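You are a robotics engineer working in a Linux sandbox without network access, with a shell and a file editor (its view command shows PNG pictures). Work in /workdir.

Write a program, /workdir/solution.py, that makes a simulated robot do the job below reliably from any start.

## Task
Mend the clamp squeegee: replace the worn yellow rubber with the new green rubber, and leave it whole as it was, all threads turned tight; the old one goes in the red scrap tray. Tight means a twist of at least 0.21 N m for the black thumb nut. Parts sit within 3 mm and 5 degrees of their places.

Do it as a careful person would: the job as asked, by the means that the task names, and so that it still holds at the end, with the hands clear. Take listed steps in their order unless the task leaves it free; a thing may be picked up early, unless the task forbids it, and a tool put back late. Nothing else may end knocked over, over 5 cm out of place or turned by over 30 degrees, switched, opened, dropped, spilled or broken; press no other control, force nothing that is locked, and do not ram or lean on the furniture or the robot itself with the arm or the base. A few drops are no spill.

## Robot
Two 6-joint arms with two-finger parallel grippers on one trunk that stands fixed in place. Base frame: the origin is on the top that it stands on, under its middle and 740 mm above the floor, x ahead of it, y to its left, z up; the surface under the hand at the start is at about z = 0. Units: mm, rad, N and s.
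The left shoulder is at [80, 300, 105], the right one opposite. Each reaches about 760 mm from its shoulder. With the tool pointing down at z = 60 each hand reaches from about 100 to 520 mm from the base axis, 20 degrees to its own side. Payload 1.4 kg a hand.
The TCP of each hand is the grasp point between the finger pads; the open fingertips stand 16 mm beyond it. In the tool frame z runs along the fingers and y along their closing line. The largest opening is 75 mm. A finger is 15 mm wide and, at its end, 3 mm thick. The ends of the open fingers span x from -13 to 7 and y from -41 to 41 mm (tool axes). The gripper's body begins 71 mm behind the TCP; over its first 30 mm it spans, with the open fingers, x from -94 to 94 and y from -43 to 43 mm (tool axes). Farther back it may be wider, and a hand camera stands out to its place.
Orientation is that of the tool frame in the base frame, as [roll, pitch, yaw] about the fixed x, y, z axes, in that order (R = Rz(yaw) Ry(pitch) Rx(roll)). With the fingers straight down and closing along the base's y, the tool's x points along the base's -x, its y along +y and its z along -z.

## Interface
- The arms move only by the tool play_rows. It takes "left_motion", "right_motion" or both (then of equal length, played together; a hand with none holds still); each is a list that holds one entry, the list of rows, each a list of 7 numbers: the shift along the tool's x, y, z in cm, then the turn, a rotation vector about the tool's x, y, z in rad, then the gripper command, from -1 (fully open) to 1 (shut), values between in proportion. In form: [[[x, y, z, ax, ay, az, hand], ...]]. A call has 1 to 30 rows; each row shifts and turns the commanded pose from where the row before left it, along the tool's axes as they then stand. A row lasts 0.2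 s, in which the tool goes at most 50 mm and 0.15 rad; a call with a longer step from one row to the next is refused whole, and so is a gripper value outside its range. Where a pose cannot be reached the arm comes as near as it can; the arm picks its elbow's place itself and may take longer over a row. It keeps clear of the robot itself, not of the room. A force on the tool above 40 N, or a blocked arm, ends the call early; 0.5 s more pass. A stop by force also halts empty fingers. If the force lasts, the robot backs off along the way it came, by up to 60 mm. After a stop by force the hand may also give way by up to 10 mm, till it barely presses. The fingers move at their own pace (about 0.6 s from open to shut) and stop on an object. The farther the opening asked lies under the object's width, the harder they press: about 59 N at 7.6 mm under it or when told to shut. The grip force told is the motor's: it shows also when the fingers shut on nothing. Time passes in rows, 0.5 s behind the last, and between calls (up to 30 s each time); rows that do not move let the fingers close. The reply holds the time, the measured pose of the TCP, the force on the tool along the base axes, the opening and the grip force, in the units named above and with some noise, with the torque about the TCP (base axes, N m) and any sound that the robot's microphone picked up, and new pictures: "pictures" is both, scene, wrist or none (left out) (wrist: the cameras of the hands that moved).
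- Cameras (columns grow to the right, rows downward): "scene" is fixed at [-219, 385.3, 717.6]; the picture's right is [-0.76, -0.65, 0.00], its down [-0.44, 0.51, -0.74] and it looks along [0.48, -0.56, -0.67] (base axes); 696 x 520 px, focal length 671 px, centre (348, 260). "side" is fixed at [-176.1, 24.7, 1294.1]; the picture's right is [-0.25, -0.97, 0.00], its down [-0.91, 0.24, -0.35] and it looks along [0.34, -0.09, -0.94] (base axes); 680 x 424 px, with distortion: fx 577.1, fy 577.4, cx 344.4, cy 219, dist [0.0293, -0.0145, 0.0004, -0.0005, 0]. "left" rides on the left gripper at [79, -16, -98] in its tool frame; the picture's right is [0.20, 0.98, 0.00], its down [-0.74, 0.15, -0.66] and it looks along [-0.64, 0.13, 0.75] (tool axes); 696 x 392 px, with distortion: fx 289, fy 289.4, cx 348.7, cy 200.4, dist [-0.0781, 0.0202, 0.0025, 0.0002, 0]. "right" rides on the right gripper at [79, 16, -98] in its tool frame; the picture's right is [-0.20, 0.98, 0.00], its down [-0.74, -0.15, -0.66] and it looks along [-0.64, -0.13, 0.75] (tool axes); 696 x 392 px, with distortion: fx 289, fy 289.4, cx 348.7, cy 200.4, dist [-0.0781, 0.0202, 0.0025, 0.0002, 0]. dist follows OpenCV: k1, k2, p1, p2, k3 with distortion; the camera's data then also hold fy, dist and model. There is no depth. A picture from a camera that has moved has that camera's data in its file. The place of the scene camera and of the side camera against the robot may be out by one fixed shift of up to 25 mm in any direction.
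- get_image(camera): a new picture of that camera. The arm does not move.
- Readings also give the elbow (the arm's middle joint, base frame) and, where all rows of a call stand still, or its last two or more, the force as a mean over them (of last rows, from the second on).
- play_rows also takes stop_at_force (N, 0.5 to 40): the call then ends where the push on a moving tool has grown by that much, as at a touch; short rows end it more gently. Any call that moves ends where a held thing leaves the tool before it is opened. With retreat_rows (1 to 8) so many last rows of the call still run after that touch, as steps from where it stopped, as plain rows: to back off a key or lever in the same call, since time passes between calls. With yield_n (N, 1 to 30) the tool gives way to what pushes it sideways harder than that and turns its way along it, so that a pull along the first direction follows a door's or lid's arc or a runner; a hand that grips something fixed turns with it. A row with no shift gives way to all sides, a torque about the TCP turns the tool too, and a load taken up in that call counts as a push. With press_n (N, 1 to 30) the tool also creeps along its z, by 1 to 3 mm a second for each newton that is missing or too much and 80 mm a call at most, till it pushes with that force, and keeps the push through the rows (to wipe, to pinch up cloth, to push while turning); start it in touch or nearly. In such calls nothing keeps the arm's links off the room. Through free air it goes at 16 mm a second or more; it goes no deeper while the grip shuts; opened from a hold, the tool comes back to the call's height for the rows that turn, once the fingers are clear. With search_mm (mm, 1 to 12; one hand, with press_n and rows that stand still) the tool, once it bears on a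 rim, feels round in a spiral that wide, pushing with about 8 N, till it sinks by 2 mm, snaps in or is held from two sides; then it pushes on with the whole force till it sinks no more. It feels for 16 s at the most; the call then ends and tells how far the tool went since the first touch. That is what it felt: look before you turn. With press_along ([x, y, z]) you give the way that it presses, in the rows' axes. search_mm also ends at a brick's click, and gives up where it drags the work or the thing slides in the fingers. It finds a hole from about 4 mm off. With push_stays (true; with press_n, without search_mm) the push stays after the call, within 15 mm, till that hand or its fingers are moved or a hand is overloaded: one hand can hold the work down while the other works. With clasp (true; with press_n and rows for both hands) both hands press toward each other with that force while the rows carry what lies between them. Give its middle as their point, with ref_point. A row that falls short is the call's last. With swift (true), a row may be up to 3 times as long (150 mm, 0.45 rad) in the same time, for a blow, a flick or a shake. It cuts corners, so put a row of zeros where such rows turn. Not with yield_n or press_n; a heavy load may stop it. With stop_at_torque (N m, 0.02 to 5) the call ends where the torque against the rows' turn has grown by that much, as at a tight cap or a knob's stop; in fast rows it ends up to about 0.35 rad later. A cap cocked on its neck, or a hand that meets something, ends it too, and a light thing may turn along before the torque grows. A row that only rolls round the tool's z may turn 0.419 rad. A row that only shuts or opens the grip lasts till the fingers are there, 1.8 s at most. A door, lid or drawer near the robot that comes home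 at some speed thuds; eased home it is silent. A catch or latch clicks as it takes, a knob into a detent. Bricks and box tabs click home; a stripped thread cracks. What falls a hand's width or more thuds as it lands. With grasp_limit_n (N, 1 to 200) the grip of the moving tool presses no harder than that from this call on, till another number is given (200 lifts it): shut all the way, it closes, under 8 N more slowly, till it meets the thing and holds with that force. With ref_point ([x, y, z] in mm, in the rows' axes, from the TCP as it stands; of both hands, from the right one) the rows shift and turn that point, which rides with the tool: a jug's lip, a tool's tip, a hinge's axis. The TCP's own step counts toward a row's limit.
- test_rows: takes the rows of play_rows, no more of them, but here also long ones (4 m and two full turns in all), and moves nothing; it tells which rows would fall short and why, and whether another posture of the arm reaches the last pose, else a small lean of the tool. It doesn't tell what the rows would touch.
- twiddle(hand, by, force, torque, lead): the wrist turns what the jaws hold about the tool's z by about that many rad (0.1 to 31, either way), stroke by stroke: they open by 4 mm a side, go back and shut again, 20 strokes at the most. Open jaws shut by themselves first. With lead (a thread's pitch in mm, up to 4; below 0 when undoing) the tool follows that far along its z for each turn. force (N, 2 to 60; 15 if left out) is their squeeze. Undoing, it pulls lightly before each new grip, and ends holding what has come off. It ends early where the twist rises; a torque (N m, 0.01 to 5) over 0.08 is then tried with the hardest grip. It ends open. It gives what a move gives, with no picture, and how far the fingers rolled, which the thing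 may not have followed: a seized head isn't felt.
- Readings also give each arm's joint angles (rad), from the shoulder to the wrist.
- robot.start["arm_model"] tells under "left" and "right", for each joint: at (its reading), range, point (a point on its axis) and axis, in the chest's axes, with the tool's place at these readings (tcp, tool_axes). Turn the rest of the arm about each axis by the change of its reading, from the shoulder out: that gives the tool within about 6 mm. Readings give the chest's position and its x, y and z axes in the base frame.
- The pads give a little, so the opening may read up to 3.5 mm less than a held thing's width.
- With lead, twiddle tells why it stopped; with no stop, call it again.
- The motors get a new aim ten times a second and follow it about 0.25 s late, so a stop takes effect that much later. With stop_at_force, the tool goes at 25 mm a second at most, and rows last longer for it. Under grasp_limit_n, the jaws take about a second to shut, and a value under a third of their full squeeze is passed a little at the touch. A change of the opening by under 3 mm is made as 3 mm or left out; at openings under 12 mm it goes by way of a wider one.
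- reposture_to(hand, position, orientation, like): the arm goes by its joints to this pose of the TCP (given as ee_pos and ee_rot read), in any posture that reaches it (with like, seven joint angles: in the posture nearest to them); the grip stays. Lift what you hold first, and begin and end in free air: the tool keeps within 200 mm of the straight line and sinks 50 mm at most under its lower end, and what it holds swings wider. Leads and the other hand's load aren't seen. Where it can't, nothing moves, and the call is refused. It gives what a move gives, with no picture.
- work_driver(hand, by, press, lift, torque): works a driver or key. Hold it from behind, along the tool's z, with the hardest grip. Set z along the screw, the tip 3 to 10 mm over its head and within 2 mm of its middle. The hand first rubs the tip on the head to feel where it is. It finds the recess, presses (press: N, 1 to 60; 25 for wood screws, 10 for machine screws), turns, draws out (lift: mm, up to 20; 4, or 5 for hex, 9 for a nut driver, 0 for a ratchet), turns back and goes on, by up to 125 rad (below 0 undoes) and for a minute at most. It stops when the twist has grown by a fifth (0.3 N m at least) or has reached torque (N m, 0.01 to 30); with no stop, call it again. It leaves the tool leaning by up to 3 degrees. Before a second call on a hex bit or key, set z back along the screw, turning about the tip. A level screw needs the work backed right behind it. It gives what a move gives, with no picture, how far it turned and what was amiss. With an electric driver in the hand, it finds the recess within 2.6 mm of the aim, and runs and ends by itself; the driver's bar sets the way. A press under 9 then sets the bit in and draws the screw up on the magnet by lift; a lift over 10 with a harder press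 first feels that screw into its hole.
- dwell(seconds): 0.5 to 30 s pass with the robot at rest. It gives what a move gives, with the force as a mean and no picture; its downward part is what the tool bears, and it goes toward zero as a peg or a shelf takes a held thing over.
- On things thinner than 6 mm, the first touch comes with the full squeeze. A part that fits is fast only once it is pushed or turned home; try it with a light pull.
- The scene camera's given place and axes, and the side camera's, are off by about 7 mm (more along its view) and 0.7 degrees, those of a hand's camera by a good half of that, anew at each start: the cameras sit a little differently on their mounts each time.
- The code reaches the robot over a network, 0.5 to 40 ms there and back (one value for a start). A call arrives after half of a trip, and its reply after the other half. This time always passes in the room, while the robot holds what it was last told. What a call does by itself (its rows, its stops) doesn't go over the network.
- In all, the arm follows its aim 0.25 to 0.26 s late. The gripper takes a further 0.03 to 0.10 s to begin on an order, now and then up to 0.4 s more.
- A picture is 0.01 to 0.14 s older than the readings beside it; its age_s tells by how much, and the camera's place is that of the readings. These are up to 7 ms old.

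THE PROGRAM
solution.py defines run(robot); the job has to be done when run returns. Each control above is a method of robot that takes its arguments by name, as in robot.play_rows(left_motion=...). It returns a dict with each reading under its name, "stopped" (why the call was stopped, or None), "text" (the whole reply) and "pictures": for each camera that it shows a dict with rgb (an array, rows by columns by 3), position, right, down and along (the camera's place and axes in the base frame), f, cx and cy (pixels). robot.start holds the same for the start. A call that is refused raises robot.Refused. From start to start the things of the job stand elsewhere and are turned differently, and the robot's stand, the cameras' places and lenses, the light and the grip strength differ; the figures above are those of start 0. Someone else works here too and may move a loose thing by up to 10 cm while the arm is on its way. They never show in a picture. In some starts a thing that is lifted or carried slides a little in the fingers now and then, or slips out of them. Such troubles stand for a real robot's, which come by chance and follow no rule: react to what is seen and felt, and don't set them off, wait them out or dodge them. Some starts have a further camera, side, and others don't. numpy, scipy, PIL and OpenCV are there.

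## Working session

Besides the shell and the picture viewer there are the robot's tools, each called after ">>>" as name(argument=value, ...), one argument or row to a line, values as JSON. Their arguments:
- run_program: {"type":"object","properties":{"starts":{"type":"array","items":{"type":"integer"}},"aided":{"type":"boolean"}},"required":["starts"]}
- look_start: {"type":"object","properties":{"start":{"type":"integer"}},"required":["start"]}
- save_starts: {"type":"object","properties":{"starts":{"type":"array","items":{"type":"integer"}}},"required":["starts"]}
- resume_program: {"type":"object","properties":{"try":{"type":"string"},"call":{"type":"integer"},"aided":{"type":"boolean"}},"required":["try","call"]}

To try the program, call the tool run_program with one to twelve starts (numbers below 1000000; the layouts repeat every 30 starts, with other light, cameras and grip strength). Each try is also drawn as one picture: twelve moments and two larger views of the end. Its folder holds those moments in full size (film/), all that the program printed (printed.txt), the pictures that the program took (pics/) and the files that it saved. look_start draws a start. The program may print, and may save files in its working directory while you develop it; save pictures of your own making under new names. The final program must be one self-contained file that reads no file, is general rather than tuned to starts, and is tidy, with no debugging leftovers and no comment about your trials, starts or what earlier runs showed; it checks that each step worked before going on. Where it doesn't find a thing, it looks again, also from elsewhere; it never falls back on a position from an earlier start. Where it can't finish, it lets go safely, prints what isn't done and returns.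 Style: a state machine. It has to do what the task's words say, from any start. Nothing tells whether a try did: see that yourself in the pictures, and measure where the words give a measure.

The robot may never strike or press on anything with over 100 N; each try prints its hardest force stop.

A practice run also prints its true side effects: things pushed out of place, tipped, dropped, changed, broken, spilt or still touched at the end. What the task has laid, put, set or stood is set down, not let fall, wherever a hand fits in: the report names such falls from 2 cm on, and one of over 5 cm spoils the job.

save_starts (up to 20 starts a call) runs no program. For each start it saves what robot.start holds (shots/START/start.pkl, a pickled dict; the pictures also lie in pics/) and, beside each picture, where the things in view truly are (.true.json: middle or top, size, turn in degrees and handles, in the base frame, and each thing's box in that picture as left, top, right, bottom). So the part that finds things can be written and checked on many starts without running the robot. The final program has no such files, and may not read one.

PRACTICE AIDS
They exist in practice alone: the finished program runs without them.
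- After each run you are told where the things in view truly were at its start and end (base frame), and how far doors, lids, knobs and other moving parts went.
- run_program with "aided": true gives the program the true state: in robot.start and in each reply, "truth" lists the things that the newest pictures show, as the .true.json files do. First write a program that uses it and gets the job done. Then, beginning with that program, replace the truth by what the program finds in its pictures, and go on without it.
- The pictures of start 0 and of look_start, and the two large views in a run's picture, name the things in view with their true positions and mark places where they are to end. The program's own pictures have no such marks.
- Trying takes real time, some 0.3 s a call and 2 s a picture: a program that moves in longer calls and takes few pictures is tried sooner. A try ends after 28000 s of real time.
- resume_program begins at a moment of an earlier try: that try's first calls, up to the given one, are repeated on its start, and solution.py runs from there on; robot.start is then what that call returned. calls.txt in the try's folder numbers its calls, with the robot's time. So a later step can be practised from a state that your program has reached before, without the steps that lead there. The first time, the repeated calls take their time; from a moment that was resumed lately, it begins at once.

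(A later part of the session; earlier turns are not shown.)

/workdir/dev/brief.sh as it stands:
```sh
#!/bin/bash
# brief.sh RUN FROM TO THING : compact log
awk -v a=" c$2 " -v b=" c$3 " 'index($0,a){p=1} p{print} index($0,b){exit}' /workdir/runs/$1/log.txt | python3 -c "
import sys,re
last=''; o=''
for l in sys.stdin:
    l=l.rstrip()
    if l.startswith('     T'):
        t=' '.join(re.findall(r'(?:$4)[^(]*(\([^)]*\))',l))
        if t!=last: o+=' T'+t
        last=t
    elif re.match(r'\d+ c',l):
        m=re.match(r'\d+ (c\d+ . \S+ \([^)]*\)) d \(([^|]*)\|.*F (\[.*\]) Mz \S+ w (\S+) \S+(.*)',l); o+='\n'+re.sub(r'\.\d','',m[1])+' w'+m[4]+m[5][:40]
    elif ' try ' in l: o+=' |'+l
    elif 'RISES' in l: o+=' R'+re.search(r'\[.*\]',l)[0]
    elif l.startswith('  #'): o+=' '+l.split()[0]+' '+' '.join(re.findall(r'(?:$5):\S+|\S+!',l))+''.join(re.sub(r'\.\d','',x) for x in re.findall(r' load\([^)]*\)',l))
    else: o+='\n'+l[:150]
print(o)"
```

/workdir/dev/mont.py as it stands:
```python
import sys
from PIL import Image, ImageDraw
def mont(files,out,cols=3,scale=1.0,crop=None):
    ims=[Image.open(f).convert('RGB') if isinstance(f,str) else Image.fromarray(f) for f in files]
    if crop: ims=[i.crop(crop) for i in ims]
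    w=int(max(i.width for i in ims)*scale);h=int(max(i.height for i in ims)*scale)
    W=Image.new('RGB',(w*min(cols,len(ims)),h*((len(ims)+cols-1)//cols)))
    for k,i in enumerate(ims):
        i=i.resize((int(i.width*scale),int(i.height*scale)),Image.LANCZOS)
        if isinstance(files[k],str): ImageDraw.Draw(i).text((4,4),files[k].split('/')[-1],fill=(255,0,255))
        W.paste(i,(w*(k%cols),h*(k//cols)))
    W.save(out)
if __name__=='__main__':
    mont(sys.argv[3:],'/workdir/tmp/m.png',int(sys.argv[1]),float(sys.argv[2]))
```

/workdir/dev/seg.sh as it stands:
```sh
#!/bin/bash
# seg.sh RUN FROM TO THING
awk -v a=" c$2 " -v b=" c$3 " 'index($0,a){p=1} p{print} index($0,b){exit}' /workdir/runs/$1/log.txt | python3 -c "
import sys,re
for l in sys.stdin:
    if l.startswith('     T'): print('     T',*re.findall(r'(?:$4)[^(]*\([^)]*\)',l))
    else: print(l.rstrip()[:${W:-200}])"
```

```bash
cd /workdir/dev; ./brief.sh 024_start68 263 348 'clam|sque' 'bar' | cut -c1-300
```

```text
c263 r thread_strip/carry (-26 -26 75 | 0 -0 89) w3.1
The DROP bar 3 8 (-26.1 -26.7 75.6 | 0.6 -0.3 89.8) ['clam(-55 -26 23 y-1 t90)']
Setback (put the clamp bar back): the right arm the held thing left the tool
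===== RECOVER call 263
c264 r empty_hand/open_and_rise (-27 -27 75 | 0 -0 89) w40.0
c265 r empty_hand/open_and_rise (-27 -25 78 | 1 0 89) w40.0
===== FIT_BAR call 265
c266 r find/travel (-25 -24 124 | -0 -0 24) w75.1 #119 bar:0.00! n1:0.00! T(-55 -26 23 y-1 t90) (37 -0 28 y0 t0) |  try lead bar:0.67 [0.67] m0.98 (24.6 0.1 22.0 | 1.8 42.2 3.4)
c267 r find/travel (-20 2 126 | 0 0 65) w75.1 #120 bar:0.00! n1:0.00! |  try lead bar:0.54 [0.43 0.65] m0.66 (20.0 3.2 30.5 | -18.2 93.8 -15.9)
c268 r find/travel (-20 1 123 | 0 0 -15) w75.1 #121 bar:0.00! n0:0.04! n1:0.08! |  try lead bar:0.72 [0.56 0.74 0.88] m1.30 (39.4 -16.6 21.9 | 0.7 73.2 2.1) |  #122 try bar:0.72 [0.56 0.74 0.88] m1.30 (39.4 -16.6 21.9 | 0.7 73.2 2.1)
c269 r find/travel (-70 -39 125 | 0 -0 25) w75.1 #123 bar:0.03! n0:0.00! n1:0.13! |  try lead n0:1.00 [1.] m3.69 (-79.7 -38.5 9.0 | -0.0 -0.0 1.5)
c270 r find/travel (-80 -36 124 | -0 -0 66) w75.1 #124 bar:0.24 n1:0.00! |  try lead n0:0.97 [1.   0.94] m3.51 (-79.8 -38.5 9.0 | -0.2 0.0 2.7) |  #125 try n0:0.97 [1.   0.94] m3.51 (-79.8 -38.5 9.0 | -0.2 0.0 2.7)
c271 r find/travel (-70 13 125 | 0 0 35) w75.1 #126 bar:0.33 n1:0.09! |  try lead n1:1.00 [1.] m3.96 (-82.0 13.1 9.4 | -0.0 0.0 1.3)
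c272 r find/travel (-82 13 123 | -0 -0 76) w75.1 #127 bar:0.23! |  try lead n1:1.00 [1. 1.] m4.11 (-82.0 13.1 9.4 | -0.1 -0.0 2.1) |  #128 try n1:1.00 [1. 1.] m4.11 (-82.0 13.1 9.4 | -0.1 -0.0 2.1)
Setback (put the clamp bar back): the clamp bar is nowhere to be seen
===== RECOVER call 272
c273 r empty_hand/open_and_rise (-82 11 123 | 0 0 76) w75.1
===== FIT_BAR call 273
c274 r find/travel (-18 -16 126 | 0 0 21) w75.1 #129 bar:0.25 |  try lead bar:0.75 [0.75] m1.57 (40.3 -14.1 20.0 | 2.0 71.7 3.8)
c275 r find/travel (-19 -13 123 | -0 -0 62) w75.1 #130 bar:0.61 |  try lead bar:0.70 [0.7 0.7] m1.59 (37.3 -0.7 3.6 | -1.0 -25.6 0.2)
c276 r find/travel (-19 -15 124 | -0 -0 -18) w75.1 #131 bar:0.29 |  try lead bar:0.70 [0.7 0.7 0.7] m1.43 (39.3 -0.8 -0.0 | 0.8 -24.6 0.3)
c277 r find/travel (-46 1 124 | 0 -0 29) w75.1 #132 bar:0.43 |  try lead bar:0.70 [0.7 0.7 0.7] m1.56 (57.6 -1.3 2.3 | 1.3 -85.9 0.0)
c278 r find/travel (-20 0 124 | 0 -0 63) w75.1 #133 bar:0.63 |  try lead bar:0.77 [0.7 0.7 0.9] m1.82 (35.1 -2.3 2.9 | 1.7 88.3 1.9) |  #134 try bar:0.77 [0.7 0.7 0.9] m1.82 (35.1 -2.3 2.9 | 1.7 88.3 1.9)
c279 r pick/travel (40 -8 80 | -1 -1 90) w27.2 #135 bar:0.67
c280 r pick/align (38 -8 53 | -4 0 90) w27.2 #136 bar:0.67
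c281 r pick/align (38 -8 52 | -4 0 90) w27.0 #137 bar:0.61
c282 r pick/align (38 -7 53 | -3 0 90) w26.8 #138 bar:0.66
c283 r pick/align (39 -8 53 | -3 0 90) w27.0 #139 bar:0.59 |  #140 try bar:0.70 [0.7] m1.93 (37.9 -2.3 3.9 | -0.2 88.4 -0.1)
c284 r pick/align (40 -8 53 | -2 0 89) w26.8 #141 bar:0.70
Setback (put the clamp bar back): the clamp bar cannot be lined up with
===== RECOVER call 284
c285 r empty_hand/open_and_rise (32 -8 54 | -0 0 89) w42.5
c286 r empty_hand/open_and_rise (32 -6 56 | 1 0 89) w42.8
===== FIT_BAR call 286
c287 r find/travel (-19 -2 116 | 0 0 23) w74.9 #142 bar:0.11! |  try lead bar:0.66 [0.66] m1.27 (26.7 5.6 22.5 | -0.2 -4.2 -0.0)
c288 r find/travel (-19 6 118 | 0 0 65) w74.9 #143 bar:0.02! |  try lead bar:0.64 [0.7  0.59] m1.05 (39.0 11.5 22.9 | -6.8 68.1 -6.5)
c289 r find/travel (-19 4 119 | -0 0 -14) w74.9 #144 bar:0.00! |  try lead bar:0.52 [0.4  0.59 0.56] m0.70 (39.9 3.0 21.7 | -6.9 69.0 -6.3)
c290 r find/travel (-43 -0 122 | 0 0 28) w74.9 #145 bar:0.04! |  try lead bar:0.67 [0.72 0.61] m0.87 (41.1 -3.3 16.9 | -4.0 77.1 -2.3)
c291 r find/travel (-19 -2 123 | 0 -0 63) w74.9 #146 bar:0.00! |  try lead bar:0.72 [0.7  0.7  0.75] m1.07 (43.1 -2.0 6.7 | -10.2 64.0 -9.8) |  #147 try bar:0.72 [0.7  0.7  0.75] m1.07 (43.1 -2.0 6.7 | -10.2 64.0 -9.8)
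c292 r pick/travel (27 -60 77 | -25 8 87) w18.4 #148 bar:0.64
c293 r pick/align (27 -59 50 | -25 8 87) w18.4 #149 bar:0.70
c294 r pick/align (30 -63 36 | -24 8 86) w18.0 #150 bar:0.78 T(-55 -26 23 y-1 t90) (38 -0 28 y0 t0)
c295 r pick/align (30 -62 36 | -25 7 86) w18.0 #151 bar:0.62
c296 r pick/align (30 -62 36 | -25 8 86) w17.8 #152 bar:0.50
c297 r pick/align (31 -62 36 | -25 7 85) w17.8 #153 bar:0.37
c298 r pick/align (31 -62 36 | -25 7 85) w17.6 #154 bar:0.62
Setback (put the clamp bar back): the clamp bar cannot be lined up with
===== RECOVER call 298
c299 r empty_hand/open_and_rise (30 -63 37 | -24 8 86) w21.8
c300 r empty_hand/open_and_rise (25 -64 49 | -20 7 86) w27.0
===== FIT_BAR call 300
c301 r find/travel (-9 -4 138 | -1 -5 21) w75.1 #155 H:0.19! new:0.00! bar:0.41 T(-55 -26 23 y-1 t90) (4 18 45 y-26 t12) |  try lead bar:0.70 [0.7] m2.06 (48.4 -9.6 18.8 | 18.3 63.3 -2.7)
c302 r find/travel (-19 -8 126 | -0 -0 62) w75.1 #156 H:0.17! new:0.01! bar:0.57 n1:0.00! |  try lead bar:0.70 [0.7 0.7] m1.38 (-2.0 -14.8 21.0 | -5.9 86.2 -29.0)
c303 r find/travel (-18 -8 126 | 0 -0 -18) w75.1 #157 H:0.19! new:0.00! bar:0.41 n0:0.00! |  try lead bar:0.56 [0.54 0.52 0.62] m0.76 (-4.3 21.4 27.8 | -8.7 10.6 -28.5)
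c304 r find/travel (-43 0 126 | -0 -0 28) w75.1 #158 H:0.17! new:0.01! bar:0.46 n0:0.00! |  try lead bar:0.56 [0.63 0.4  0.65] m1.05 (-16.4 27.7 59.4 | -6.4 86.1 -30.2)
c305 r find/travel (-19 28 127 | -0 -0 72) w75.1 #159 H:0.08! new:0.01! bar:0.38 n1:0.00! |  try lead bar:0.54 [0.35 0.66 0.6 ] m0.96 (-17.0 28.3 60.9 | -4.9 85.4 -28.9)
c306 r find/travel (-19 26 123 | -0 -0 -8) w75.1 #160 H:0.19! new:0.02! bar:0.39 n0:0.00! |  try lead bar:0.64 [0.71 0.7  0.5 ] m1.15 (1.0 15.4 15.4 | -2.8 100.1 -26.7)
c307 r find/travel (-109 60 134 | -0 -0 57) w75.1 #161 H:0.03! new:0.00! bar:0.33 n0:0.00! |  try lead bar:0.49 [0.7  0.2  0.58] m1.13 (39.8 -1.8 30.4 | -7.0 77.5 -30.1)
c308 r find/travel (-118 -60 141 | -0 -0 91) w75.1 #162 H:0.05! new:0.00! bar:0.37 |  try lead bar:0.38 [0.17 0.51 0.47] m0.61 (35.4 0.9 34.5 | -9.9 98.5 -33.1)
c309 r find/travel (-70 -192 130 | -0 -0 0) w75.1 #163 H:0.16! new:0.00! bar:0.50 n1:0.00! |  try lead bar:0.54 [0.54 0.52 0.56] m1.10 (35.0 1.1 35.0 | -10.0 99.5 -33.3)
c310 r withdraw/travel (26 -160 120 | 2 1 -1) w75.1
c311 l find/travel (-77 207 127 | -0 -0 -63) w75.1 #164 new:0.06! |  try lead bar:0.70 [0.69 0.7  0.7 ] m2.24 (148.8 47.0 20.2 | -1.1 -51.9 1.9) |  #165 try bar:0.70 [0.69 0.7  0.7 ] m2.24 (148.8 47.0 20.2 | -1.1 -51.9 1.9)
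c312 l withdraw/travel (50 430 115 | 0 2 -1) w75.1
c313 r find/travel (-81 14 124 | 0 -0 36) w75.1 #166 H:0.22! new:0.02! bar:0.45 n0:0.00!
c314 r pick/travel (149 45 81 | 3 -0 -89) w27.4 #167 B:0.19! H:0.13! new:0.00! bar:0.24 n0:0.00! n1:0.00!
Setback (put the clamp bar back): the clamp bar is not where it was
===== RECOVER call 314
c315 r empty_hand/open_and_rise (149 44 80 | 2 -0 -89) w43.4
c316 r empty_hand/open_and_rise (148 45 80 | 2 -0 -89) w43.4
===== FIT_BAR call 316
c317 r find/travel (-20 -0 124 | 0 0 26) w75.1 #168 H:0.27! new:0.00! bar:0.38 |  try lead H:0.57 [0.57] m1.04 (-27.1 24.7 0.3 | -0.0 -0.0 -22.4)
c318 r find/travel (-26 23 124 | -0 0 72) w75.1 #169 H:0.05! new:0.01! bar:0.21 n1:0.00! |  try lead H:0.48 [0.45 0.51] m0.64 (-28.5 25.8 0.5 | -0.0 -0.1 -23.2)
c319 r find/travel (-27 25 124 | -0 0 -8) w75.1 #170 H:0.19! new:0.04! bar:0.25 n0:0.00! |  try lead H:0.40 [0.48 0.33 0.39] m0.38 (-23.6 33.2 0.2 | -0.0 -0.0 -22.4)
c320 r find/travel (-45 1 124 | 0 0 28) w75.1 #171 H:0.23! new:0.01! bar:0.47 n0:0.00! |  try lead H:0.40 [0.32 0.39 0.5 ] m0.37 (-23.3 31.3 0.8 | 0.0 -0.1 -21.7)
c321 r find/travel (-111 60 135 | 0 0 57) w75.1 #172 H:0.03! new:0.01! bar:0.22 n0:0.00! |  try lead H:0.44 [0.49 0.38 0.45] m0.60 (-29.2 14.6 1.1 | -0.0 -0.0 -20.9)
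c322 r find/travel (-119 -60 140 | -0 -0 91) w75.1 #173 H:0.05! new:0.00! bar:0.19 |  try lead H:0.36 [0.54 0.34 0.2 ] m0.32 (-25.3 24.6 1.1 | 0.0 -0.1 -21.9)
c323 r find/travel (-69 -190 129 | -0 -0 -0) w75.1 #174 H:0.16! new:0.00! bar:0.35 n1:0.00! |  try lead H:0.42 [0.06 0.61 0.59] m0.45 (-22.2 39.5 0.4 | -0.1 -0.0 -23.1)
c324 r withdraw/travel (25 -161 121 | 1 1 -1) w75.1
c325 l find/travel (-76 208 125 | -0 0 -63) w75.1 #175 new:0.04! bar:0.14 |  try lead H:0.45 [0.53 0.52 0.29] m0.50 (-27.4 27.6 0.7 | -0.0 -0.1 -23.0)
c326 l find/travel (-60 243 124 | 0 -0 -10) w75.1 #176 H:0.00! new:0.02! bar:0.25 |  try lead H:0.31 [0.2  0.35 0.37] m0.19 (-19.7 27.6 0.9 | -0.0 -0.1 -19.2)
c327 l find/travel (-38 312 119 | 0 -0 -68) w75.1 #177 bar:0.25 |  try lead H:0.36 [0.5  0.39 0.19] m0.24 (-23.1 18.2 1.0 | -0.0 -0.1 -18.8)
c328 l withdraw/travel (48 429 114 | 0 1 -1) w75.1
c329 r find/travel (-19 0 128 | 0 0 26) w75.1 #178 H:0.22! new:0.00! bar:0.50 n1:0.11! |  try lead new:0.87 [0.87] m3.21 (-31.3 34.1 42.1 | -5.7 12.8 -27.2)
c330 r find/travel (-31 35 123 | 0 -0 74) w75.1 #179 H:0.09! new:0.00! bar:0.27 |  try lead new:0.86 [0.83 0.88] m3.28 (-31.7 33.4 42.6 | -5.3 12.3 -27.0) |  #180 try new:0.86 [0.83 0.88] m3.28 (-31.7 33.4 42.6 | -5.3 12.3 -27.0)
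c331 r find/travel (-82 12 123 | 0 0 36) w75.1 #181 H:0.15! bar:0.20
c332 r pick/travel (158 48 81 | 3 2 -87) w27.4 #182 H:0.08! bar:0.25
Setback (put the clamp bar back): the clamp bar is not where it was
===== RECOVER call 332
c333 r empty_hand/open_and_rise (157 47 81 | 3 1 -87) w43.4
c334 r empty_hand/open_and_rise (156 47 81 | 3 1 -87) w43.4
===== FIT_BAR call 334
c335 r find/travel (-18 -0 123 | -0 -0 26) w75.1 #183 H:0.11! bar:0.41 |  try lead H:0.66 [0.66] m1.56 (-27.4 24.0 0.3 | -0.0 -0.0 -22.4)
c336 r find/travel (-27 23 124 | -0 0 72) w75.1 #184 H:0.06! bar:0.23 |  try lead H:0.62 [0.68 0.56] m1.19 (-28.2 24.7 0.3 | 0.0 -0.0 -23.0)
c337 r find/travel (-27 25 124 | 0 0 -8) w75.1 #185 H:0.06! bar:0.22 |  try lead H:0.50 [0.67 0.32 0.49] m0.68 (-27.6 24.2 0.6 | -0.0 -0.1 -22.4)
c338 r find/travel (-45 0 124 | 0 0 28) w75.1 #186 H:0.12! bar:0.37 |  try lead H:0.50 [0.47 0.5  0.52] m0.58 (-24.1 33.2 1.0 | 0.0 -0.1 -24.0)
c339 r find/travel (-112 59 136 | 0 -0 57) w75.1 #187 H:0.04! bar:0.26 |  try lead H:0.52 [0.5  0.57 0.49] m0.84 (-25.7 25.2 1.2 | 0.0 -0.1 -22.2)
c340 r find/travel (-119 -61 140 | -0 0 91) w75.1 #188 H:0.04! bar:0.26 |  try lead H:0.48 [0.61 0.46 0.37] m0.66 (-26.3 26.0 1.5 | -0.0 -0.2 -22.8)
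c341 r find/travel (-69 -190 130 | -0 -0 -0) w75.1 #189 H:0.10! bar:0.30 |  try lead H:0.50 [0.34 0.57 0.58] m0.69 (-28.4 27.7 1.8 | 0.0 -0.2 -23.5)
c342 r withdraw/travel (27 -160 119 | 1 1 -1) w75.1
c343 l find/travel (-78 207 125 | -0 -0 -63) w75.1 #190 bar:0.14 |  try lead H:0.51 [0.64 0.64 0.25] m0.77 (-25.8 33.8 2.0 | 0.0 -0.3 -23.5)
c344 l find/travel (-59 239 123 | 0 -0 -11) w75.1 #191 bar:0.12 |  try lead H:0.44 [0.2  0.6  0.51] m0.41 (-18.9 12.4 -0.4 | 0.1 -0.0 -13.0)
c345 l find/travel (-38 311 119 | 0 -0 -69) w75.1 #192 bar:0.20 |  try lead H:0.76 [0.7  0.82] m1.17 (-21.5 16.9 -0.4 | 0.2 -0.0 -18.2) |  #193 try H:0.76 [0.7  0.82] m1.17 (-21.5 16.9 -0.4 | 0.2 -0.0 -18.2)
c346 l withdraw/travel (48 428 116 | 0 1 -1) w75.1
c347 r pick/travel (-80 -43 81 | 0 17 -103) w43.0 #194 H:0.14!
Setback (put the clamp bar back): the right nut is not where it was
===== RECOVER call 347
c348 r empty_hand/open_and_rise (-80 -45 80 | -0 16 -103) w43.0
```

```bash
cd /workdir/dev; python3 mont.py 2 0.8 ../runs/024_start65/fit/{119,120,121,122}.jpg ../runs/024_start68/fit/{119,120,121,123}.jpg
```

```text
(no output)
```

View /workdir/tmp/m.png

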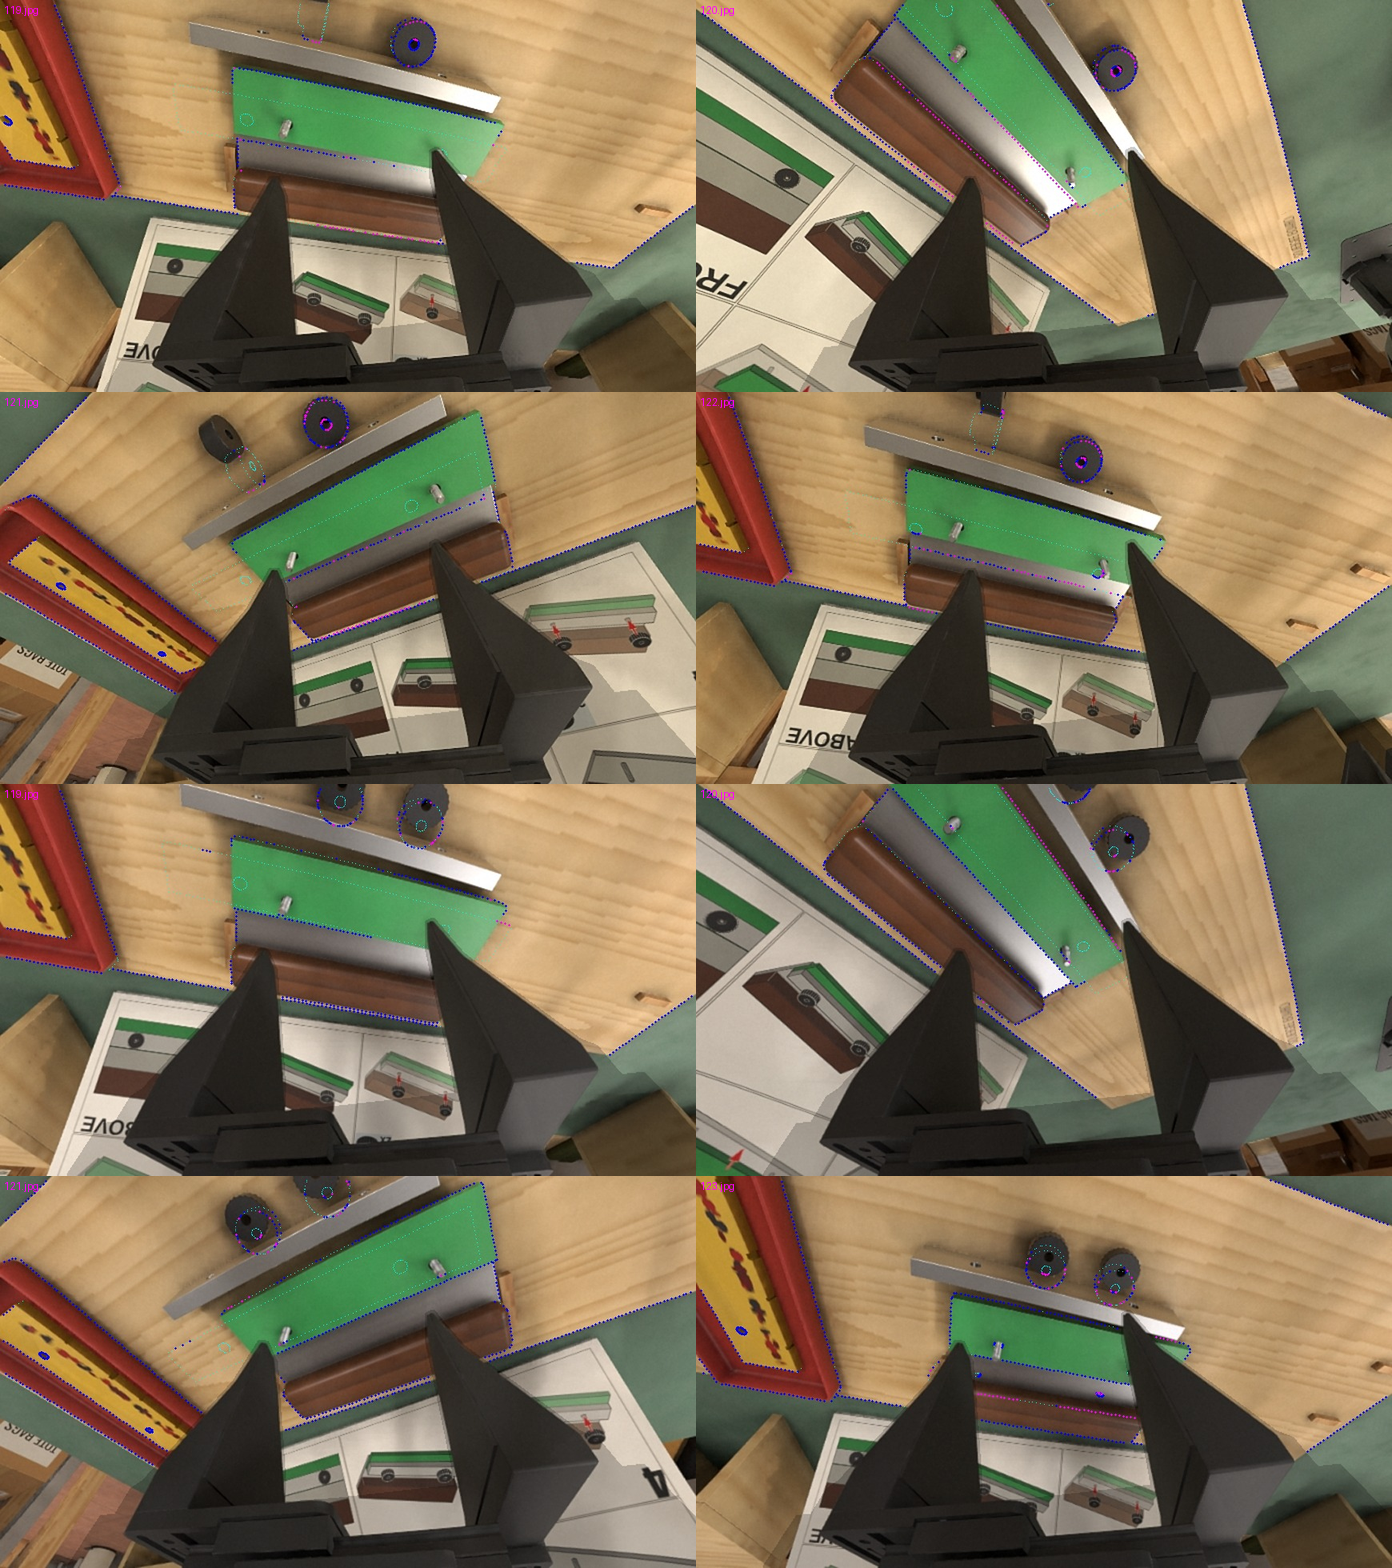

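```bash
cd /workdir/dev; ./brief.sh 024_start65 68 95 blac 'n0' | cut -c1-290; ./brief.sh 024_start71 268 290 clam 'bar' | cut -c1-290;  ./brief.sh 024_start60 132 160 blac 'n1' | cut -c1-290
```

```text
c68 r park/carry (-14 -60 73 | -0 -0 90) w3.4
The DROP n0 4 20 (-14.9 -60.8 73.3 | -0.1 -0.0 90.1) ['blac(0 59 46 y0 t0)', 'blac(-54 -75 17 y-13 t180)']
Setback (take off the right nut): the right arm the held thing left the tool
===== RECOVER call 68
c69 r empty_hand/open_and_rise (-15 -60 73 | -0 -0 90) w39.5
c70 r empty_hand/open_and_rise (-15 -61 79 | -0 0 90) w39.5
===== UNDO_RIGHT_NUT call 70
c71 r find/travel (-20 -55 124 | 0 0 15) w74.5 #10 n0:0.17! T(0 59 46 y0 t0) (-54 -75 17 y-13 t180) |  try lead n0:0.91 [0.91] m4.23 (-52.9 -75.9 25.5 | upside 180)
c72 r find/travel (-53 -76 126 | -0 -0 53) w74.5 #11 n0:0.00! |  try lead n0:0.90 [0.79 1.  ] m3.87 (-53.1 -76.0 25.5 | upside 180) |  #12 try n0:0.90 [0.79 1.  ] m3.87 (-53.1 -76.0 25.5 | upside 180)
c73 r pick/travel (-50 -87 80 | -0 32 -75) w33.8 #13 n0:1.00
c74 r pick/align (-47 -89 47 | 0 31 -75) w33.8 #14 n0:0.61
c75 r pick/align (-49 -85 41 | 0 31 -76) w33.4 #15 n0:0.65 T(0 60 46 y0 t0) (-54 -75 17 y-13 t180)
c76 r pick/align (-49 -84 41 | 0 31 -76) w33.4 #16 n0:0.61 T(0 61 46 y-1 t0) (-54 -75 17 y-13 t180)
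c77 r pick/align (-52 -83 40 | -0 31 -76) w33.1 #17 n0:0.57 T(-1 61 47 y-1 t3) (-54 -75 17 y-13 t180)
c78 r pick/align (-54 -83 44 | -1 32 -76) w33.8 STOP stopped in row 3 (right hand): the
Setback (take off the right nut): the right arm stopped in row 3 (right hand): the force on the tool passed its limit at 42 N (the readings are from a
===== RECOVER call 78
c79 r empty_hand/open_and_rise (-58 -84 44 | -2 32 -76) w49.4
c80 r empty_hand/open_and_rise (-55 -85 74 | -1 31 -77) w49.8
===== UNDO_RIGHT_NUT call 80
c82 r pick/travel (-64 -68 81 | -0 32 149) w42.6 #18 n0:0.58 T(1 62 46 y-1 t0) (-54 -75 17 y-13 t180)
c83 r pick/align (-64 -71 44 | 0 32 149) w42.6 #19 n0:0.54
c84 r pick/align (-57 -76 26 | 0 31 150) w42.6 #20 n0:0.52
c85 r pick/align (-57 -76 26 | 0 31 150) w42.6 #21 n0:0.43 T(1 61 46 y-1 t0) (-54 -75 17 y-13 t180)
c86 r pick/align (-57 -76 26 | 0 31 150) w42.6 #22 n0:0.46 T(1 61 46 y0 t0) (-54 -75 17 y-13 t180)
c87 r pick/align (-57 -76 26 | 0 31 149) w42.6 #23 n0:0.50
c88 r pick/align (-56 -76 26 | 0 31 149) w42.6 #24 n0:0.43 T(2 61 46 y0 t0) (-54 -75 17 y-13 t180)
c89 r fetch/pick (-53 -75 26 | -0 32 149) w26.2 #25 n0:0.39 load(-52 -76 25 | upside 180) T(2 61 46 y0 t0) (-52 -74 17 y-14 t179) |  #26 try n0:0.67 [0.67] m0.85 (-51.1 -76.0 24.3 | upside 170)
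c90 r carry/lift (-52 -75 53 | -2 32 148) w26.2 #27 n0:0.04 load(-50 -77 50 | upside 170) T(2 61 46 y0 t0) (-51 -75 44 y-15 t178)
c91 r park/carry (-69 -58 71 | -1 -47 87) w26.2 #28 n0:0.00 load(-67 -56 68 | 47 -76 -123) T(2 61 46 y0 t0) (-68 -48 68 y-89 t101)
c92 r park/set_down (-71 -56 31 | 0 -47 86) w26.2
c93 r park/set_down (-71 -56 26 | 1 -47 86) w26.2 #29 n0:0.00 load(-71 -54 23 | 43 -78 -121) T(2 61 46 y0 t0) (-71 -46 24 y-91 t100)
c94 r set_down/release (-69 -56 24 | 0 -47 86) w42.2
c95 r release/travel (-69 -58 79 | 0 -0 86) w42.2

c268 r thread_strip/carry (-12 -15 76 | -0 -0 90) w3.1
The DROP bar 5 8 (-12.2 -15.6 76.4 | -0.6 -0.7 90.4) ['clam(-25 -14 31 y0 t11)']
Setback (put the clamp bar back): the right arm the held thing left the tool
===== RECOVER call 268
c269 r empty_hand/open_and_rise (-11 -15 76 | -0 -0 90) w40.2
c270 r empty_hand/open_and_rise (-11 -15 80 | -0 -0 90) w40.2
===== FIT_BAR call 270
c271 r find/travel (-19 -11 123 | 0 -0 31) w74.9 #121 new:0.00! bar:0.24! T(-25 -14 31 y0 t11) |  try lead bar:0.98 [0.98] m6.21 (-23.3 -13.7 25.1 | -0.4 -9.8 0.3)
c272 r find/travel (-23 -11 124 | 0 -0 72) w74.9 #122 new:0.00! bar:0.04! |  try lead bar:0.99 [0.98 1.  ] m7.13 (-22.9 -13.8 25.0 | -0.1 -11.2 0.4) |  #123 try bar:0.99 [0.98 1.  ] m7.13 (-22.9 -13.8 25.0 | -0.1 -11.2 0.4)
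c273 r pick/travel (-30 -19 79 | -11 0 90) w42.9 #124 bar:1.00
c274 r pick/align (-31 -20 63 | -11 0 90) w42.9 #125 bar:0.99
c275 r pick/align (-25 -17 42 | -11 0 90) w42.9 #126 bar:0.97
c276 r pick/align (-26 -18 42 | -11 0 90) w42.9 #127 bar:0.96
c277 r pick_to_fit/pick (-26 -14 42 | -11 -0 90) w27.7 STOP stopped in row 1 (right hand): the
Setback (put the clamp bar back): the right arm stopped in row 1 (right hand): the force on the tool passed its limit at 40 N (the readings are from a
===== RECOVER call 277
c278 r empty_hand/open_and_rise (-27 -15 43 | -11 -0 90) w43.7
c279 r empty_hand/open_and_rise (-28 -19 78 | -11 0 90) w43.7
===== FIT_BAR call 279
c280 r pick/travel (-30 -3 81 | -11 0 90) w43.7 #128 bar:0.04 T(-30 3 30 y1 t12)
Setback (put the clamp bar back): the clamp bar is not where it was
===== RECOVER call 280
c281 r empty_hand/open_and_rise (-29 -4 81 | -11 0 90) w43.7
===== FIT_BAR call 281
c282 r find/travel (-23 -14 126 | -0 -0 31) w74.5 #129 bar:0.41 |  try lead bar:0.99 [0.99] m6.97 (-26.7 3.3 24.6 | -0.5 -17.7 0.6)
c283 r find/travel (-26 4 124 | 0 -0 74) w74.5 #130 bar:0.39 |  try lead bar:0.99 [0.99 1.  ] m7.31 (-27.2 3.2 24.3 | -0.2 -13.9 0.7) |  #131 try bar:0.99 [0.99 1.  ] m7.31 (-27.2 3.2 24.3 | -0.2 -13.9 0.7)
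c284 r pick/travel (-37 28 80 | -13 0 91) w42.5 #132 bar:1.00
c285 r pick/align (-37 28 62 | -13 0 90) w42.5 #133 bar:0.99
c286 r pick/align (-33 27 39 | -13 0 90) w42.5 #134 bar:0.73
c287 r fetch/pick (-32 27 39 | -13 0 90) w27.7 #135 bar:0.94 load(-29 2 25 | -0 -13 0)
c288 r carry/lift (-34 26 49 | -13 0 90) w27.7 #136 bar:0.96 load(-31 1 34 | -0 -12 0) T(-32 2 38 y1 t12)
c289 r park/carry (8 -164 46 | 0 -0 -0) w27.7 #137 bar:0.98 load(-12 -164 30 | 2 2 -89) T(-14 -163 37 y-90 t2)
c290 r park/set_down (4 -163 32 | -2 0 -0) w27.7

c132 r park/carry (-54 28 55 | 0 -0 76) w4.1
The DROP n1 14 21 (-54.0 28.2 55.2 | 0.7 -0.0 76.7) ['blac(-50 32 19 y50 t30)', 'blac(-71 -50 17 y33 t0)']
Setback (take off the left nut): the right arm the held thing left the tool
===== RECOVER call 132
c133 r empty_hand/open_and_rise (-54 28 55 | 0 -0 76) w40.1
c134 r empty_hand/open_and_rise (-52 27 81 | 0 -0 76) w40.1
===== UNDO_LEFT_NUT call 134
c135 r find/travel (-54 31 125 | 0 -0 49) w75.1 #18 n1:0.00! T(-50 32 19 y50 t30) (-71 -50 17 y33 t0) |  try lead n1:1.00 [1.] m3.96 (-43.6 32.9 12.6 | 2.8 37.3 173.2)
c136 r find/travel (-43 32 123 | -0 0 88) w75.1 #19 n1:0.28! |  try lead n1:1.00 [1. 1.] m4.35 (-44.3 33.3 12.8 | 22.3 26.9 -147.8) |  #20 try n1:1.00 [1. 1.] m4.35 (-44.3 33.3 12.8 | 22.3 26.9 -147.8)
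c137 r pick/travel (-46 33 80 | -0 0 172) w42.8 #21 n1:0.98
c138 r pick/align (-46 33 51 | 0 -1 170) w42.8 #22 n1:1.00
c139 r pick/align (-47 33 28 | 0 -2 169) w42.8 #23 n1:0.00
Setback (take off the left nut): the left nut is not where it was
===== RECOVER call 139
c140 r empty_hand/open_and_rise (-46 32 80 | 0 -2 169) w42.8
===== UNDO_LEFT_NUT call 140
c141 r find/travel (-44 34 126 | 0 -0 48) w75.1 #24 n1:1.00
c142 r pick/travel (-46 33 80 | 0 0 168) w42.8 #25 n1:1.00
c143 r pick/align (-47 33 57 | -0 -0 167) w42.8 #26 n1:1.00
c144 r pick/align (-46 34 39 | -0 -0 167) w42.8 #27 n1:0.00 T(-50 32 19 y50 t24) (-71 -50 17 y33 t0)
c145 r pick/align (-45 33 39 | -0 -0 167) w42.8 #28 n1:0.00 T(-50 32 18 y51 t5) (-71 -49 17 y33 t0)
c146 r pick/align (-46 33 39 | -0 -0 167) w42.8 #29 n1:0.00 T(-50 32 17 y51 t0) (-71 -49 17 y33 t0)
c147 r pick/align (-46 34 39 | -0 -0 167) w42.8 #30 n1:0.00
c148 r pick/align (-46 34 39 | -0 -0 167) w42.8 #31 n1:0.00
c149 r fetch/pick (-44 38 38 | -1 -0 167) w27.2 #32 n1:0.00 load(-44 33 12 | 21 24 -151) T(-50 39 18 y47 t5) (-71 -49 17 y33 t0)
Setback (take off the left nut): the left nut is not where it was
===== RECOVER call 149
c150 r carry/lift (-48 31 56 | 0 -0 166) w27.2 #33 n1:0.24! load(-49 25 29 | 22 22 -151) T(-54 32 35 y46 t6) (-71 -49 17 y33 t0)
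c151 r carry/lift (-48 32 63 | 0 -0 167) w27.2 #34 n1:0.17! load(-49 25 37 | 22 22 -151) T(-54 32 42 y46 t6) (-71 -49 17 y33 t0) |  #35 try n1:0.62 [0.62] m1.00 (-52.8 34.6 37.3 | 22.7 23.1 -151.8)
c152 r park/carry (-77 -1 71 | 0 -33 72) w27.2 #36 n1:0.00 load(-71 14 51 | 1 -1 114) T(-73 11 57 y-51 t31) (-71 -49 17 y33 t0)
c153 r park/set_down (-78 -3 33 | 0 -32 72) w27.2
c154 r park/set_down (-78 -3 33 | 0 -33 72) w27.2 #37 n1:0.00 load(-71 13 14 | 1 -0 113) T(-73 10 20 y-51 t31) (-71 -49 17 y33 t0)
c155 r park/set_down (-77 -2 32 | 0 -33 71) w27.2 #38 n1:0.00 load(-70 14 14 | 1 -1 113) T(-73 11 20 y-51 t31) (-71 -49 17 y33 t0)
c156 r empty_hand/open_and_rise (-75 -1 35 | -0 -33 71) w27.2
c157 r empty_hand/open_and_rise (-75 -1 34 | -0 -33 71) w43.2
c158 r empty_hand/open_and_rise (-75 -2 78 | -0 -33 71) w43.2
===== UNDO_LEFT_NUT call 158
c159 r find/travel (-68 14 126 | -0 0 50) w75.1 #39 n1:0.96 T(-72 18 17 y-42 t0) (-71 -49 17 y33 t0)
===== REMOVE_BAR call 159
c160 r pick/travel (-1 -4 76 | 0 0 90) w42.8
```

```bash
cd /workdir/dev; W=170 ./seg.sh 024_start71 378 411 blac | grep -v '^     T'; ./brief.sh 024_start67 143 152 worn 'old' | cut -c1-290
```

```text
1021 c378 r tighten_nut/grip_nut (1.0 59.1 58.7 | -0.1 -0.2 133.5) d (1.7 -0.3 -0.4 | -0.1 -0.2 -0.1) F [0.6 0.4 0.4] Mz -0.03 w 39.8 0.0
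1022 c379 r tighten_nut/grip_nut (0.3 58.9 58.1 | 0.1 -0.1 133.6) d (2.0 0.3 -1.0 | 0.1 -0.1 -0.0) F [ 0.2 -0.1 -0.2] Mz 0.01 w 26.5 58.1
1025 c380 r tighten_nut/turn_nut (-0.7 60.7 56.6 | -0.2 -0.4 -55.4) d (2.9 0.1 -1.9 | -0.2 -0.4 0.0) F [ 0.8 -0.3  1.1] Mz -0.01 w 26.1 58.3
1026 c381 r tighten_nut/grip_nut (-1.8 60.7 57.3 | 0.1 -0.2 -55.7) d (2.3 -0.8 -1.2 | 0.1 -0.2 -0.3) F [ 0.4  0.  -0.1] Mz 0.05 w 40.2 0.1
1029 c382 r tighten_nut/grip_nut (1.0 59.4 58.1 | -0.1 -0.1 133.9) d (1.9 -0.5 -0.4 | -0.1 -0.1 0.3) F [1.3 0.7 0. ] Mz -0.02 w 40.2 0.0
1030 c383 r tighten_nut/grip_nut (1.0 58.9 57.8 | 0.2 -0.1 134.0) d (1.5 -0.1 -0.7 | 0.2 -0.1 0.4) F [ 0.2 -0.4  0.2] Mz 0.0 w 26.5 57.7
1033 c384 r tighten_nut/turn_nut (-0.9 60.8 56.4 | -0.2 -0.4 -55.4) d (2.7 0.0 -1.6 | -0.2 -0.4 0.0) F [ 1.1 -0.4 -0.2] Mz -0.03 w 26.1 58.3
1034 c385 r tighten_nut/grip_nut (-1.2 60.8 56.8 | 0.1 -0.4 -55.5) d (2.5 -0.2 -1.2 | 0.1 -0.4 -0.1) F [ 0.9  0.6 -0.3] Mz 0.04 w 40.2 0.0
1037 c386 r tighten_nut/grip_nut (1.2 59.1 57.7 | -0.1 -0.0 133.6) d (1.6 -0.4 -0.3 | -0.1 -0.0 -0.1) F [0.4 0.3 0.3] Mz 0.01 w 40.2 0.1
  #187 (1.0 59.1 57.3 | -0.0 -0.0 133.6) B:0.99 H:0.96 new:0.70 bar:0.70 n1:0.95 s1
1038 c387 r tighten_nut/grip_nut (1.1 58.8 57.2 | 0.2 -0.1 134.0) d (1.3 -0.2 -0.4 | 0.2 -0.1 0.4) F [0.9 0.4 0.8] Mz -0.03 w 26.5 58.2
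1044 c388 r tighten_nut/turn_nut (-0.9 61.3 55.2 | -0.1 -0.4 -55.9) d (2.4 0.3 -1.9 | -0.1 -0.4 -0.4) F [2.5 0.7 0.5] Mz 0.04 w 26.5 58.1
1045 c389 r tighten_nut/grip_nut (-2.3 61.0 55.7 | -0.4 -0.1 -56.0) d (1.9 -0.9 -1.4 | -0.4 -0.1 -0.5) F [-0.1 -0.3 -0.6] Mz -0.03 w 39.8 0.1
1048 c390 r tighten_nut/grip_nut (1.6 60.2 57.0 | -0.0 -0.2 133.7) d (2.1 -1.6 -0.5 | -0.0 -0.2 0.1) F [1.2 1.2 0.3] Mz -0.01 w 39.8 0.0
1049 c391 r tighten_nut/grip_nut (0.6 59.9 57.2 | -0.1 -0.2 134.0) d (2.5 -0.7 -0.3 | -0.1 -0.2 0.4) F [1.2 1.1 0.5] Mz -0.04 w 26.5 58.1
1054 c392 r tighten_nut/turn_nut (-0.5 61.1 55.8 | -0.2 -0.8 -55.2) d (2.7 0.6 -1.1 | -0.2 -0.8 0.2) F [-0.2 -1.  -0. ] Mz -0.02 w 26.5 58.0
1055 c393 r tighten_nut/grip_nut (-2.2 61.8 55.8 | -0.2 -0.4 -55.7) d (1.1 -0.4 -1.1 | -0.2 -0.4 -0.3) F [ 0.3 -0.2  0. ] Mz 0.06 w 40.6 0.1
1058 c394 r tighten_nut/grip_nut (0.4 61.0 56.4 | -0.0 -0.0 133.8) d (3.4 -1.3 -0.5 | -0.0 -0.0 0.2) F [0.7 0.7 0.4] Mz -0.06 w 40.6 0.0
1059 c395 r tighten_nut/grip_nut (0.2 59.8 56.5 | -0.0 -0.1 133.9) d (2.7 -0.4 -0.4 | -0.0 -0.1 0.3) F [1.2 1.8 0.5] Mz -0.05 w 26.1 58.4
1062 c396 r tighten_nut/turn_nut (0.5 59.5 55.9 | -0.1 -0.4 49.4) d (4.6 0.6 -0.5 | -0.1 -0.4 104.9) F [-0.1  0.5  0.4] Mz -0.1 w 26.1 58.6 STOP stopped in row 12 (right 
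1063 c397 r tighten_nut/open_and_rise (0.2 59.2 54.9 | -0.1 -0.3 49.5) d (-0.5 0.0 -1.0 | 0.0 0.1 0.1) F [0.7 1.1 0.5] Mz 0.01 w 42.1 0.0
1067 c398 r tighten_nut/open_and_rise (-1.3 57.8 80.5 | -0.2 -0.0 50.1) d (-1.9 0.2 0.5 | -0.1 0.3 0.6) F [-0.7 -0.8 -0.2] Mz 0.02 w 42.1 0.0
1068 c399 r reach_nut/travel (-2.3 58.3 78.3 | 0.2 -0.1 39.0) d (1.0 -0.3 -1.7 | 0.2 -0.1 -0.1) F [0.7 0.9 0.4] Mz 0.01 w 45.2 0.1
  #188 (-4.0 59.8 78.8 | 0.2 -0.1 39.4) B:1.00 H:0.95 new:1.00 bar:0.87 n0:1.00 n1:1.00 s3
1072 c400 r reach_nut/align (-3.1 58.6 54.6 | -0.0 0.2 39.2) d (-0.1 0.2 -2.0 | -0.0 0.2 0.1) F [-0.7 -1.3 -0.4] Mz 0.0 w 45.2 0.0
  #189 (-2.1 57.6 54.7 | -0.0 0.2 39.1) B:0.96 H:0.94 new:1.00 bar:0.70 n0:0.96 n1:0.90 s1
1075 c401 r reach_nut/align (-2.2 59.4 57.0 | 0.1 -0.1 39.2) d (1.2 -0.1 0.6 | 0.1 -0.1 0.0) F [-0.1  1.1 -1. ] Mz 0.0 w 45.2 0.1
  #190 (-2.7 60.0 56.8 | 0.1 -0.1 39.3) B:0.98 H:0.98 new:1.00 bar:0.70 n0:0.95 n1:0.91 s1
1078 c402 r reach_nut/align (-2.5 58.0 56.0 | 0.0 0.0 39.0) d (0.1 -0.5 -0.5 | 0.0 0.0 -0.1) F [-0.4 -0.7 -0.5] Mz 0.01 w 45.2 0.1
  #191 (-1.9 57.4 56.5 | 0.1 -0.1 38.9) B:0.98 H:0.94 new:1.00 bar:0.70 n0:0.97 n1:0.92 s2
1081 c403 r reach_nut/align (-3.1 59.5 55.3 | 0.1 -0.0 39.4) d (0.5 0.4 -1.1 | 0.1 -0.0 0.1) F [-0.2 -0.2 -0.1] Mz 0.02 w 45.2 0.1
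  #192 (-3.7 60.1 55.0 | 0.1 0.0 39.5) B:0.96 H:0.97 new:1.00 bar:0.70 n0:0.94 n1:0.89 s1
1085 c404 r reach_nut/align (-3.3 59.1 58.7 | 0.2 -0.0 39.2) d (0.4 0.8 2.3 | 0.2 -0.0 0.0) F [-0.5 -0.3 -0.3] Mz -0.02 w 45.2 0.0
  #193 (-3.2 59.0 58.8 | 0.2 -0.0 39.2) B:0.96 H:0.96 new:1.00 bar:0.70 n0:0.97 n1:0.96 s0
1086 c405 r wrench/grip_nut (-2.9 59.0 58.7 | 0.2 -0.0 39.2) d (0.5 0.3 1.4 | 0.1 -0.0 0.0) F [-0.2 -0.1 -0.1] Mz 0.01 w 40.2 0.1
1087 c406 r wrench/grip_nut (-1.5 57.7 53.3 | 0.0 0.3 79.5) d (0.3 0.6 -3.1 | 0.0 0.3 0.2) F [ 0.7  2.3 -0.7] Mz -0.02 w 40.2 0.1
1088 c407 r wrench/grip_nut (1.8 57.7 53.1 | -0.5 0.7 83.5) d (0.8 -2.7 -3.3 | -0.5 0.7 4.2) F [0.3 0.  0.1] Mz 0.74 w 28.5 58.2
1089 c408 r wrench/turn_nut (1.6 56.5 52.4 | -0.2 1.2 81.3) d (-0.2 -3.0 -3.9 | -0.2 1.2 5.4) F [-2.3 -1.9  0.3] Mz 0.89 w 28.9 57.6
1090 c409 r wrench/turn_nut (1.7 56.2 52.5 | -0.4 1.1 79.1) d (-0.2 -3.4 -3.9 | -0.4 1.1 6.7) F [-0.4 -0.9  0.4] Mz 1.03 w 29.6 58.4
The left nut is tight at 0.88 N m.
1091 c410 r tighten_nut/open_and_rise (-0.4 54.8 53.3 | -0.1 0.8 72.8) d (-2.2 -1.8 -3.1 | -0.1 0.8 0.4) F [-0.9 -0.8 -1. ] Mz -0.01 w 45.6 0.1
1095 c411 r tighten_nut/open_and_rise (-0.0 54.6 80.0 | -0.1 0.8 72.8) d (-0.1 -0.5 -0.0 | 0.0 -0.0 -0.0) F [-0.6  1.1  0.8] Mz 0.01 w 45.6 0.0

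c143 r park/set_down (-24 -166 26 | 0 -0 -0) w27.6 #28 old:0.76 load(-19 -165 10 | -0 0 -90) T(-11 -1 22 y0 t0)
c144 r set_down/release (-24 -165 24 | 0 -0 -0) w43.4
c145 r release/travel (-24 -165 82 | -0 -0 -0) w43.4 #29 old:0.78
===== SCRAP_OLD call 145
c146 r find/travel (-20 -271 124 | -0 -0 -37) w74.9 #30 
c147 r pick/travel (-7 -5 80 | -0 -0 90) w65.0 #31 old:0.29
Setback (lay the worn rubber in the scrap tray): the worn rubber is not where it was
===== RECOVER call 147
c148 r empty_hand/open_and_rise (-9 -8 80 | -0 0 90) w65.0
===== SCRAP_OLD call 148
c149 r find/travel (-19 -0 124 | 0 0 30) w74.9 #32 old:0.79
c150 r find/travel (-18 -272 125 | 0 -0 -38) w74.9 #33 
c151 r pick/travel (-11 10 79 | 0 -0 90) w65.0 #34 old:0.12
c152 r pick/align (-11 8 55 | 0 -0 90) w65.0
```

```bash
cd /workdir/dev; python3 mont.py 2 0.9 ../runs/024_start67/fit/{031,032,034,035,036,037}.jpg;  ./brief.sh 024_start67 151 160 worn 'old' | cut -c1-290
```

```text
c151 r pick/travel (-11 10 79 | 0 -0 90) w65.0 #34 old:0.12 T(-11 -1 22 y0 t0)
c152 r pick/align (-11 8 55 | 0 -0 90) w65.0 #35 old:0.21
c153 r pick/align (-10 8 33 | 0 0 89) w65.0 #36 old:0.32
c154 r pick_to_fit/pick (-10 8 33 | 0 0 89) w48.5 #37 old:0.41 load(-0 -1 17 | -0 0 -0) T(-12 -1 22 y0 t0)
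c155 r carry/lift (-10 7 70 | 0 0 89) w48.2 #38 old:0.38 load(-0 -1 52 | 0 0 0) T(-12 -1 58 y0 t0)
c156 r scrap_old/carry (-10 -78 71 | 0 0 61) w48.2
c157 r scrap_old/carry (-10 -88 72 | -0 0 58) w62.4
c158 r scrap_old/carry (-11 -89 72 | 0 0 58) w2.4
The DROP old 10 30 (-11.3 -89.5 72.9 | 0.1 0.7 58.1) ['worn(-18 -86 45 y-28 t11)']
Setback (lay the worn rubber in the scrap tray): the right arm the held thing left the tool
===== RECOVER call 158
c159 r empty_hand/open_and_rise (-11 -89 72 | 0 0 58) w40.3
c160 r empty_hand/open_and_rise (-12 -89 80 | 0 0 58) w40.3
```

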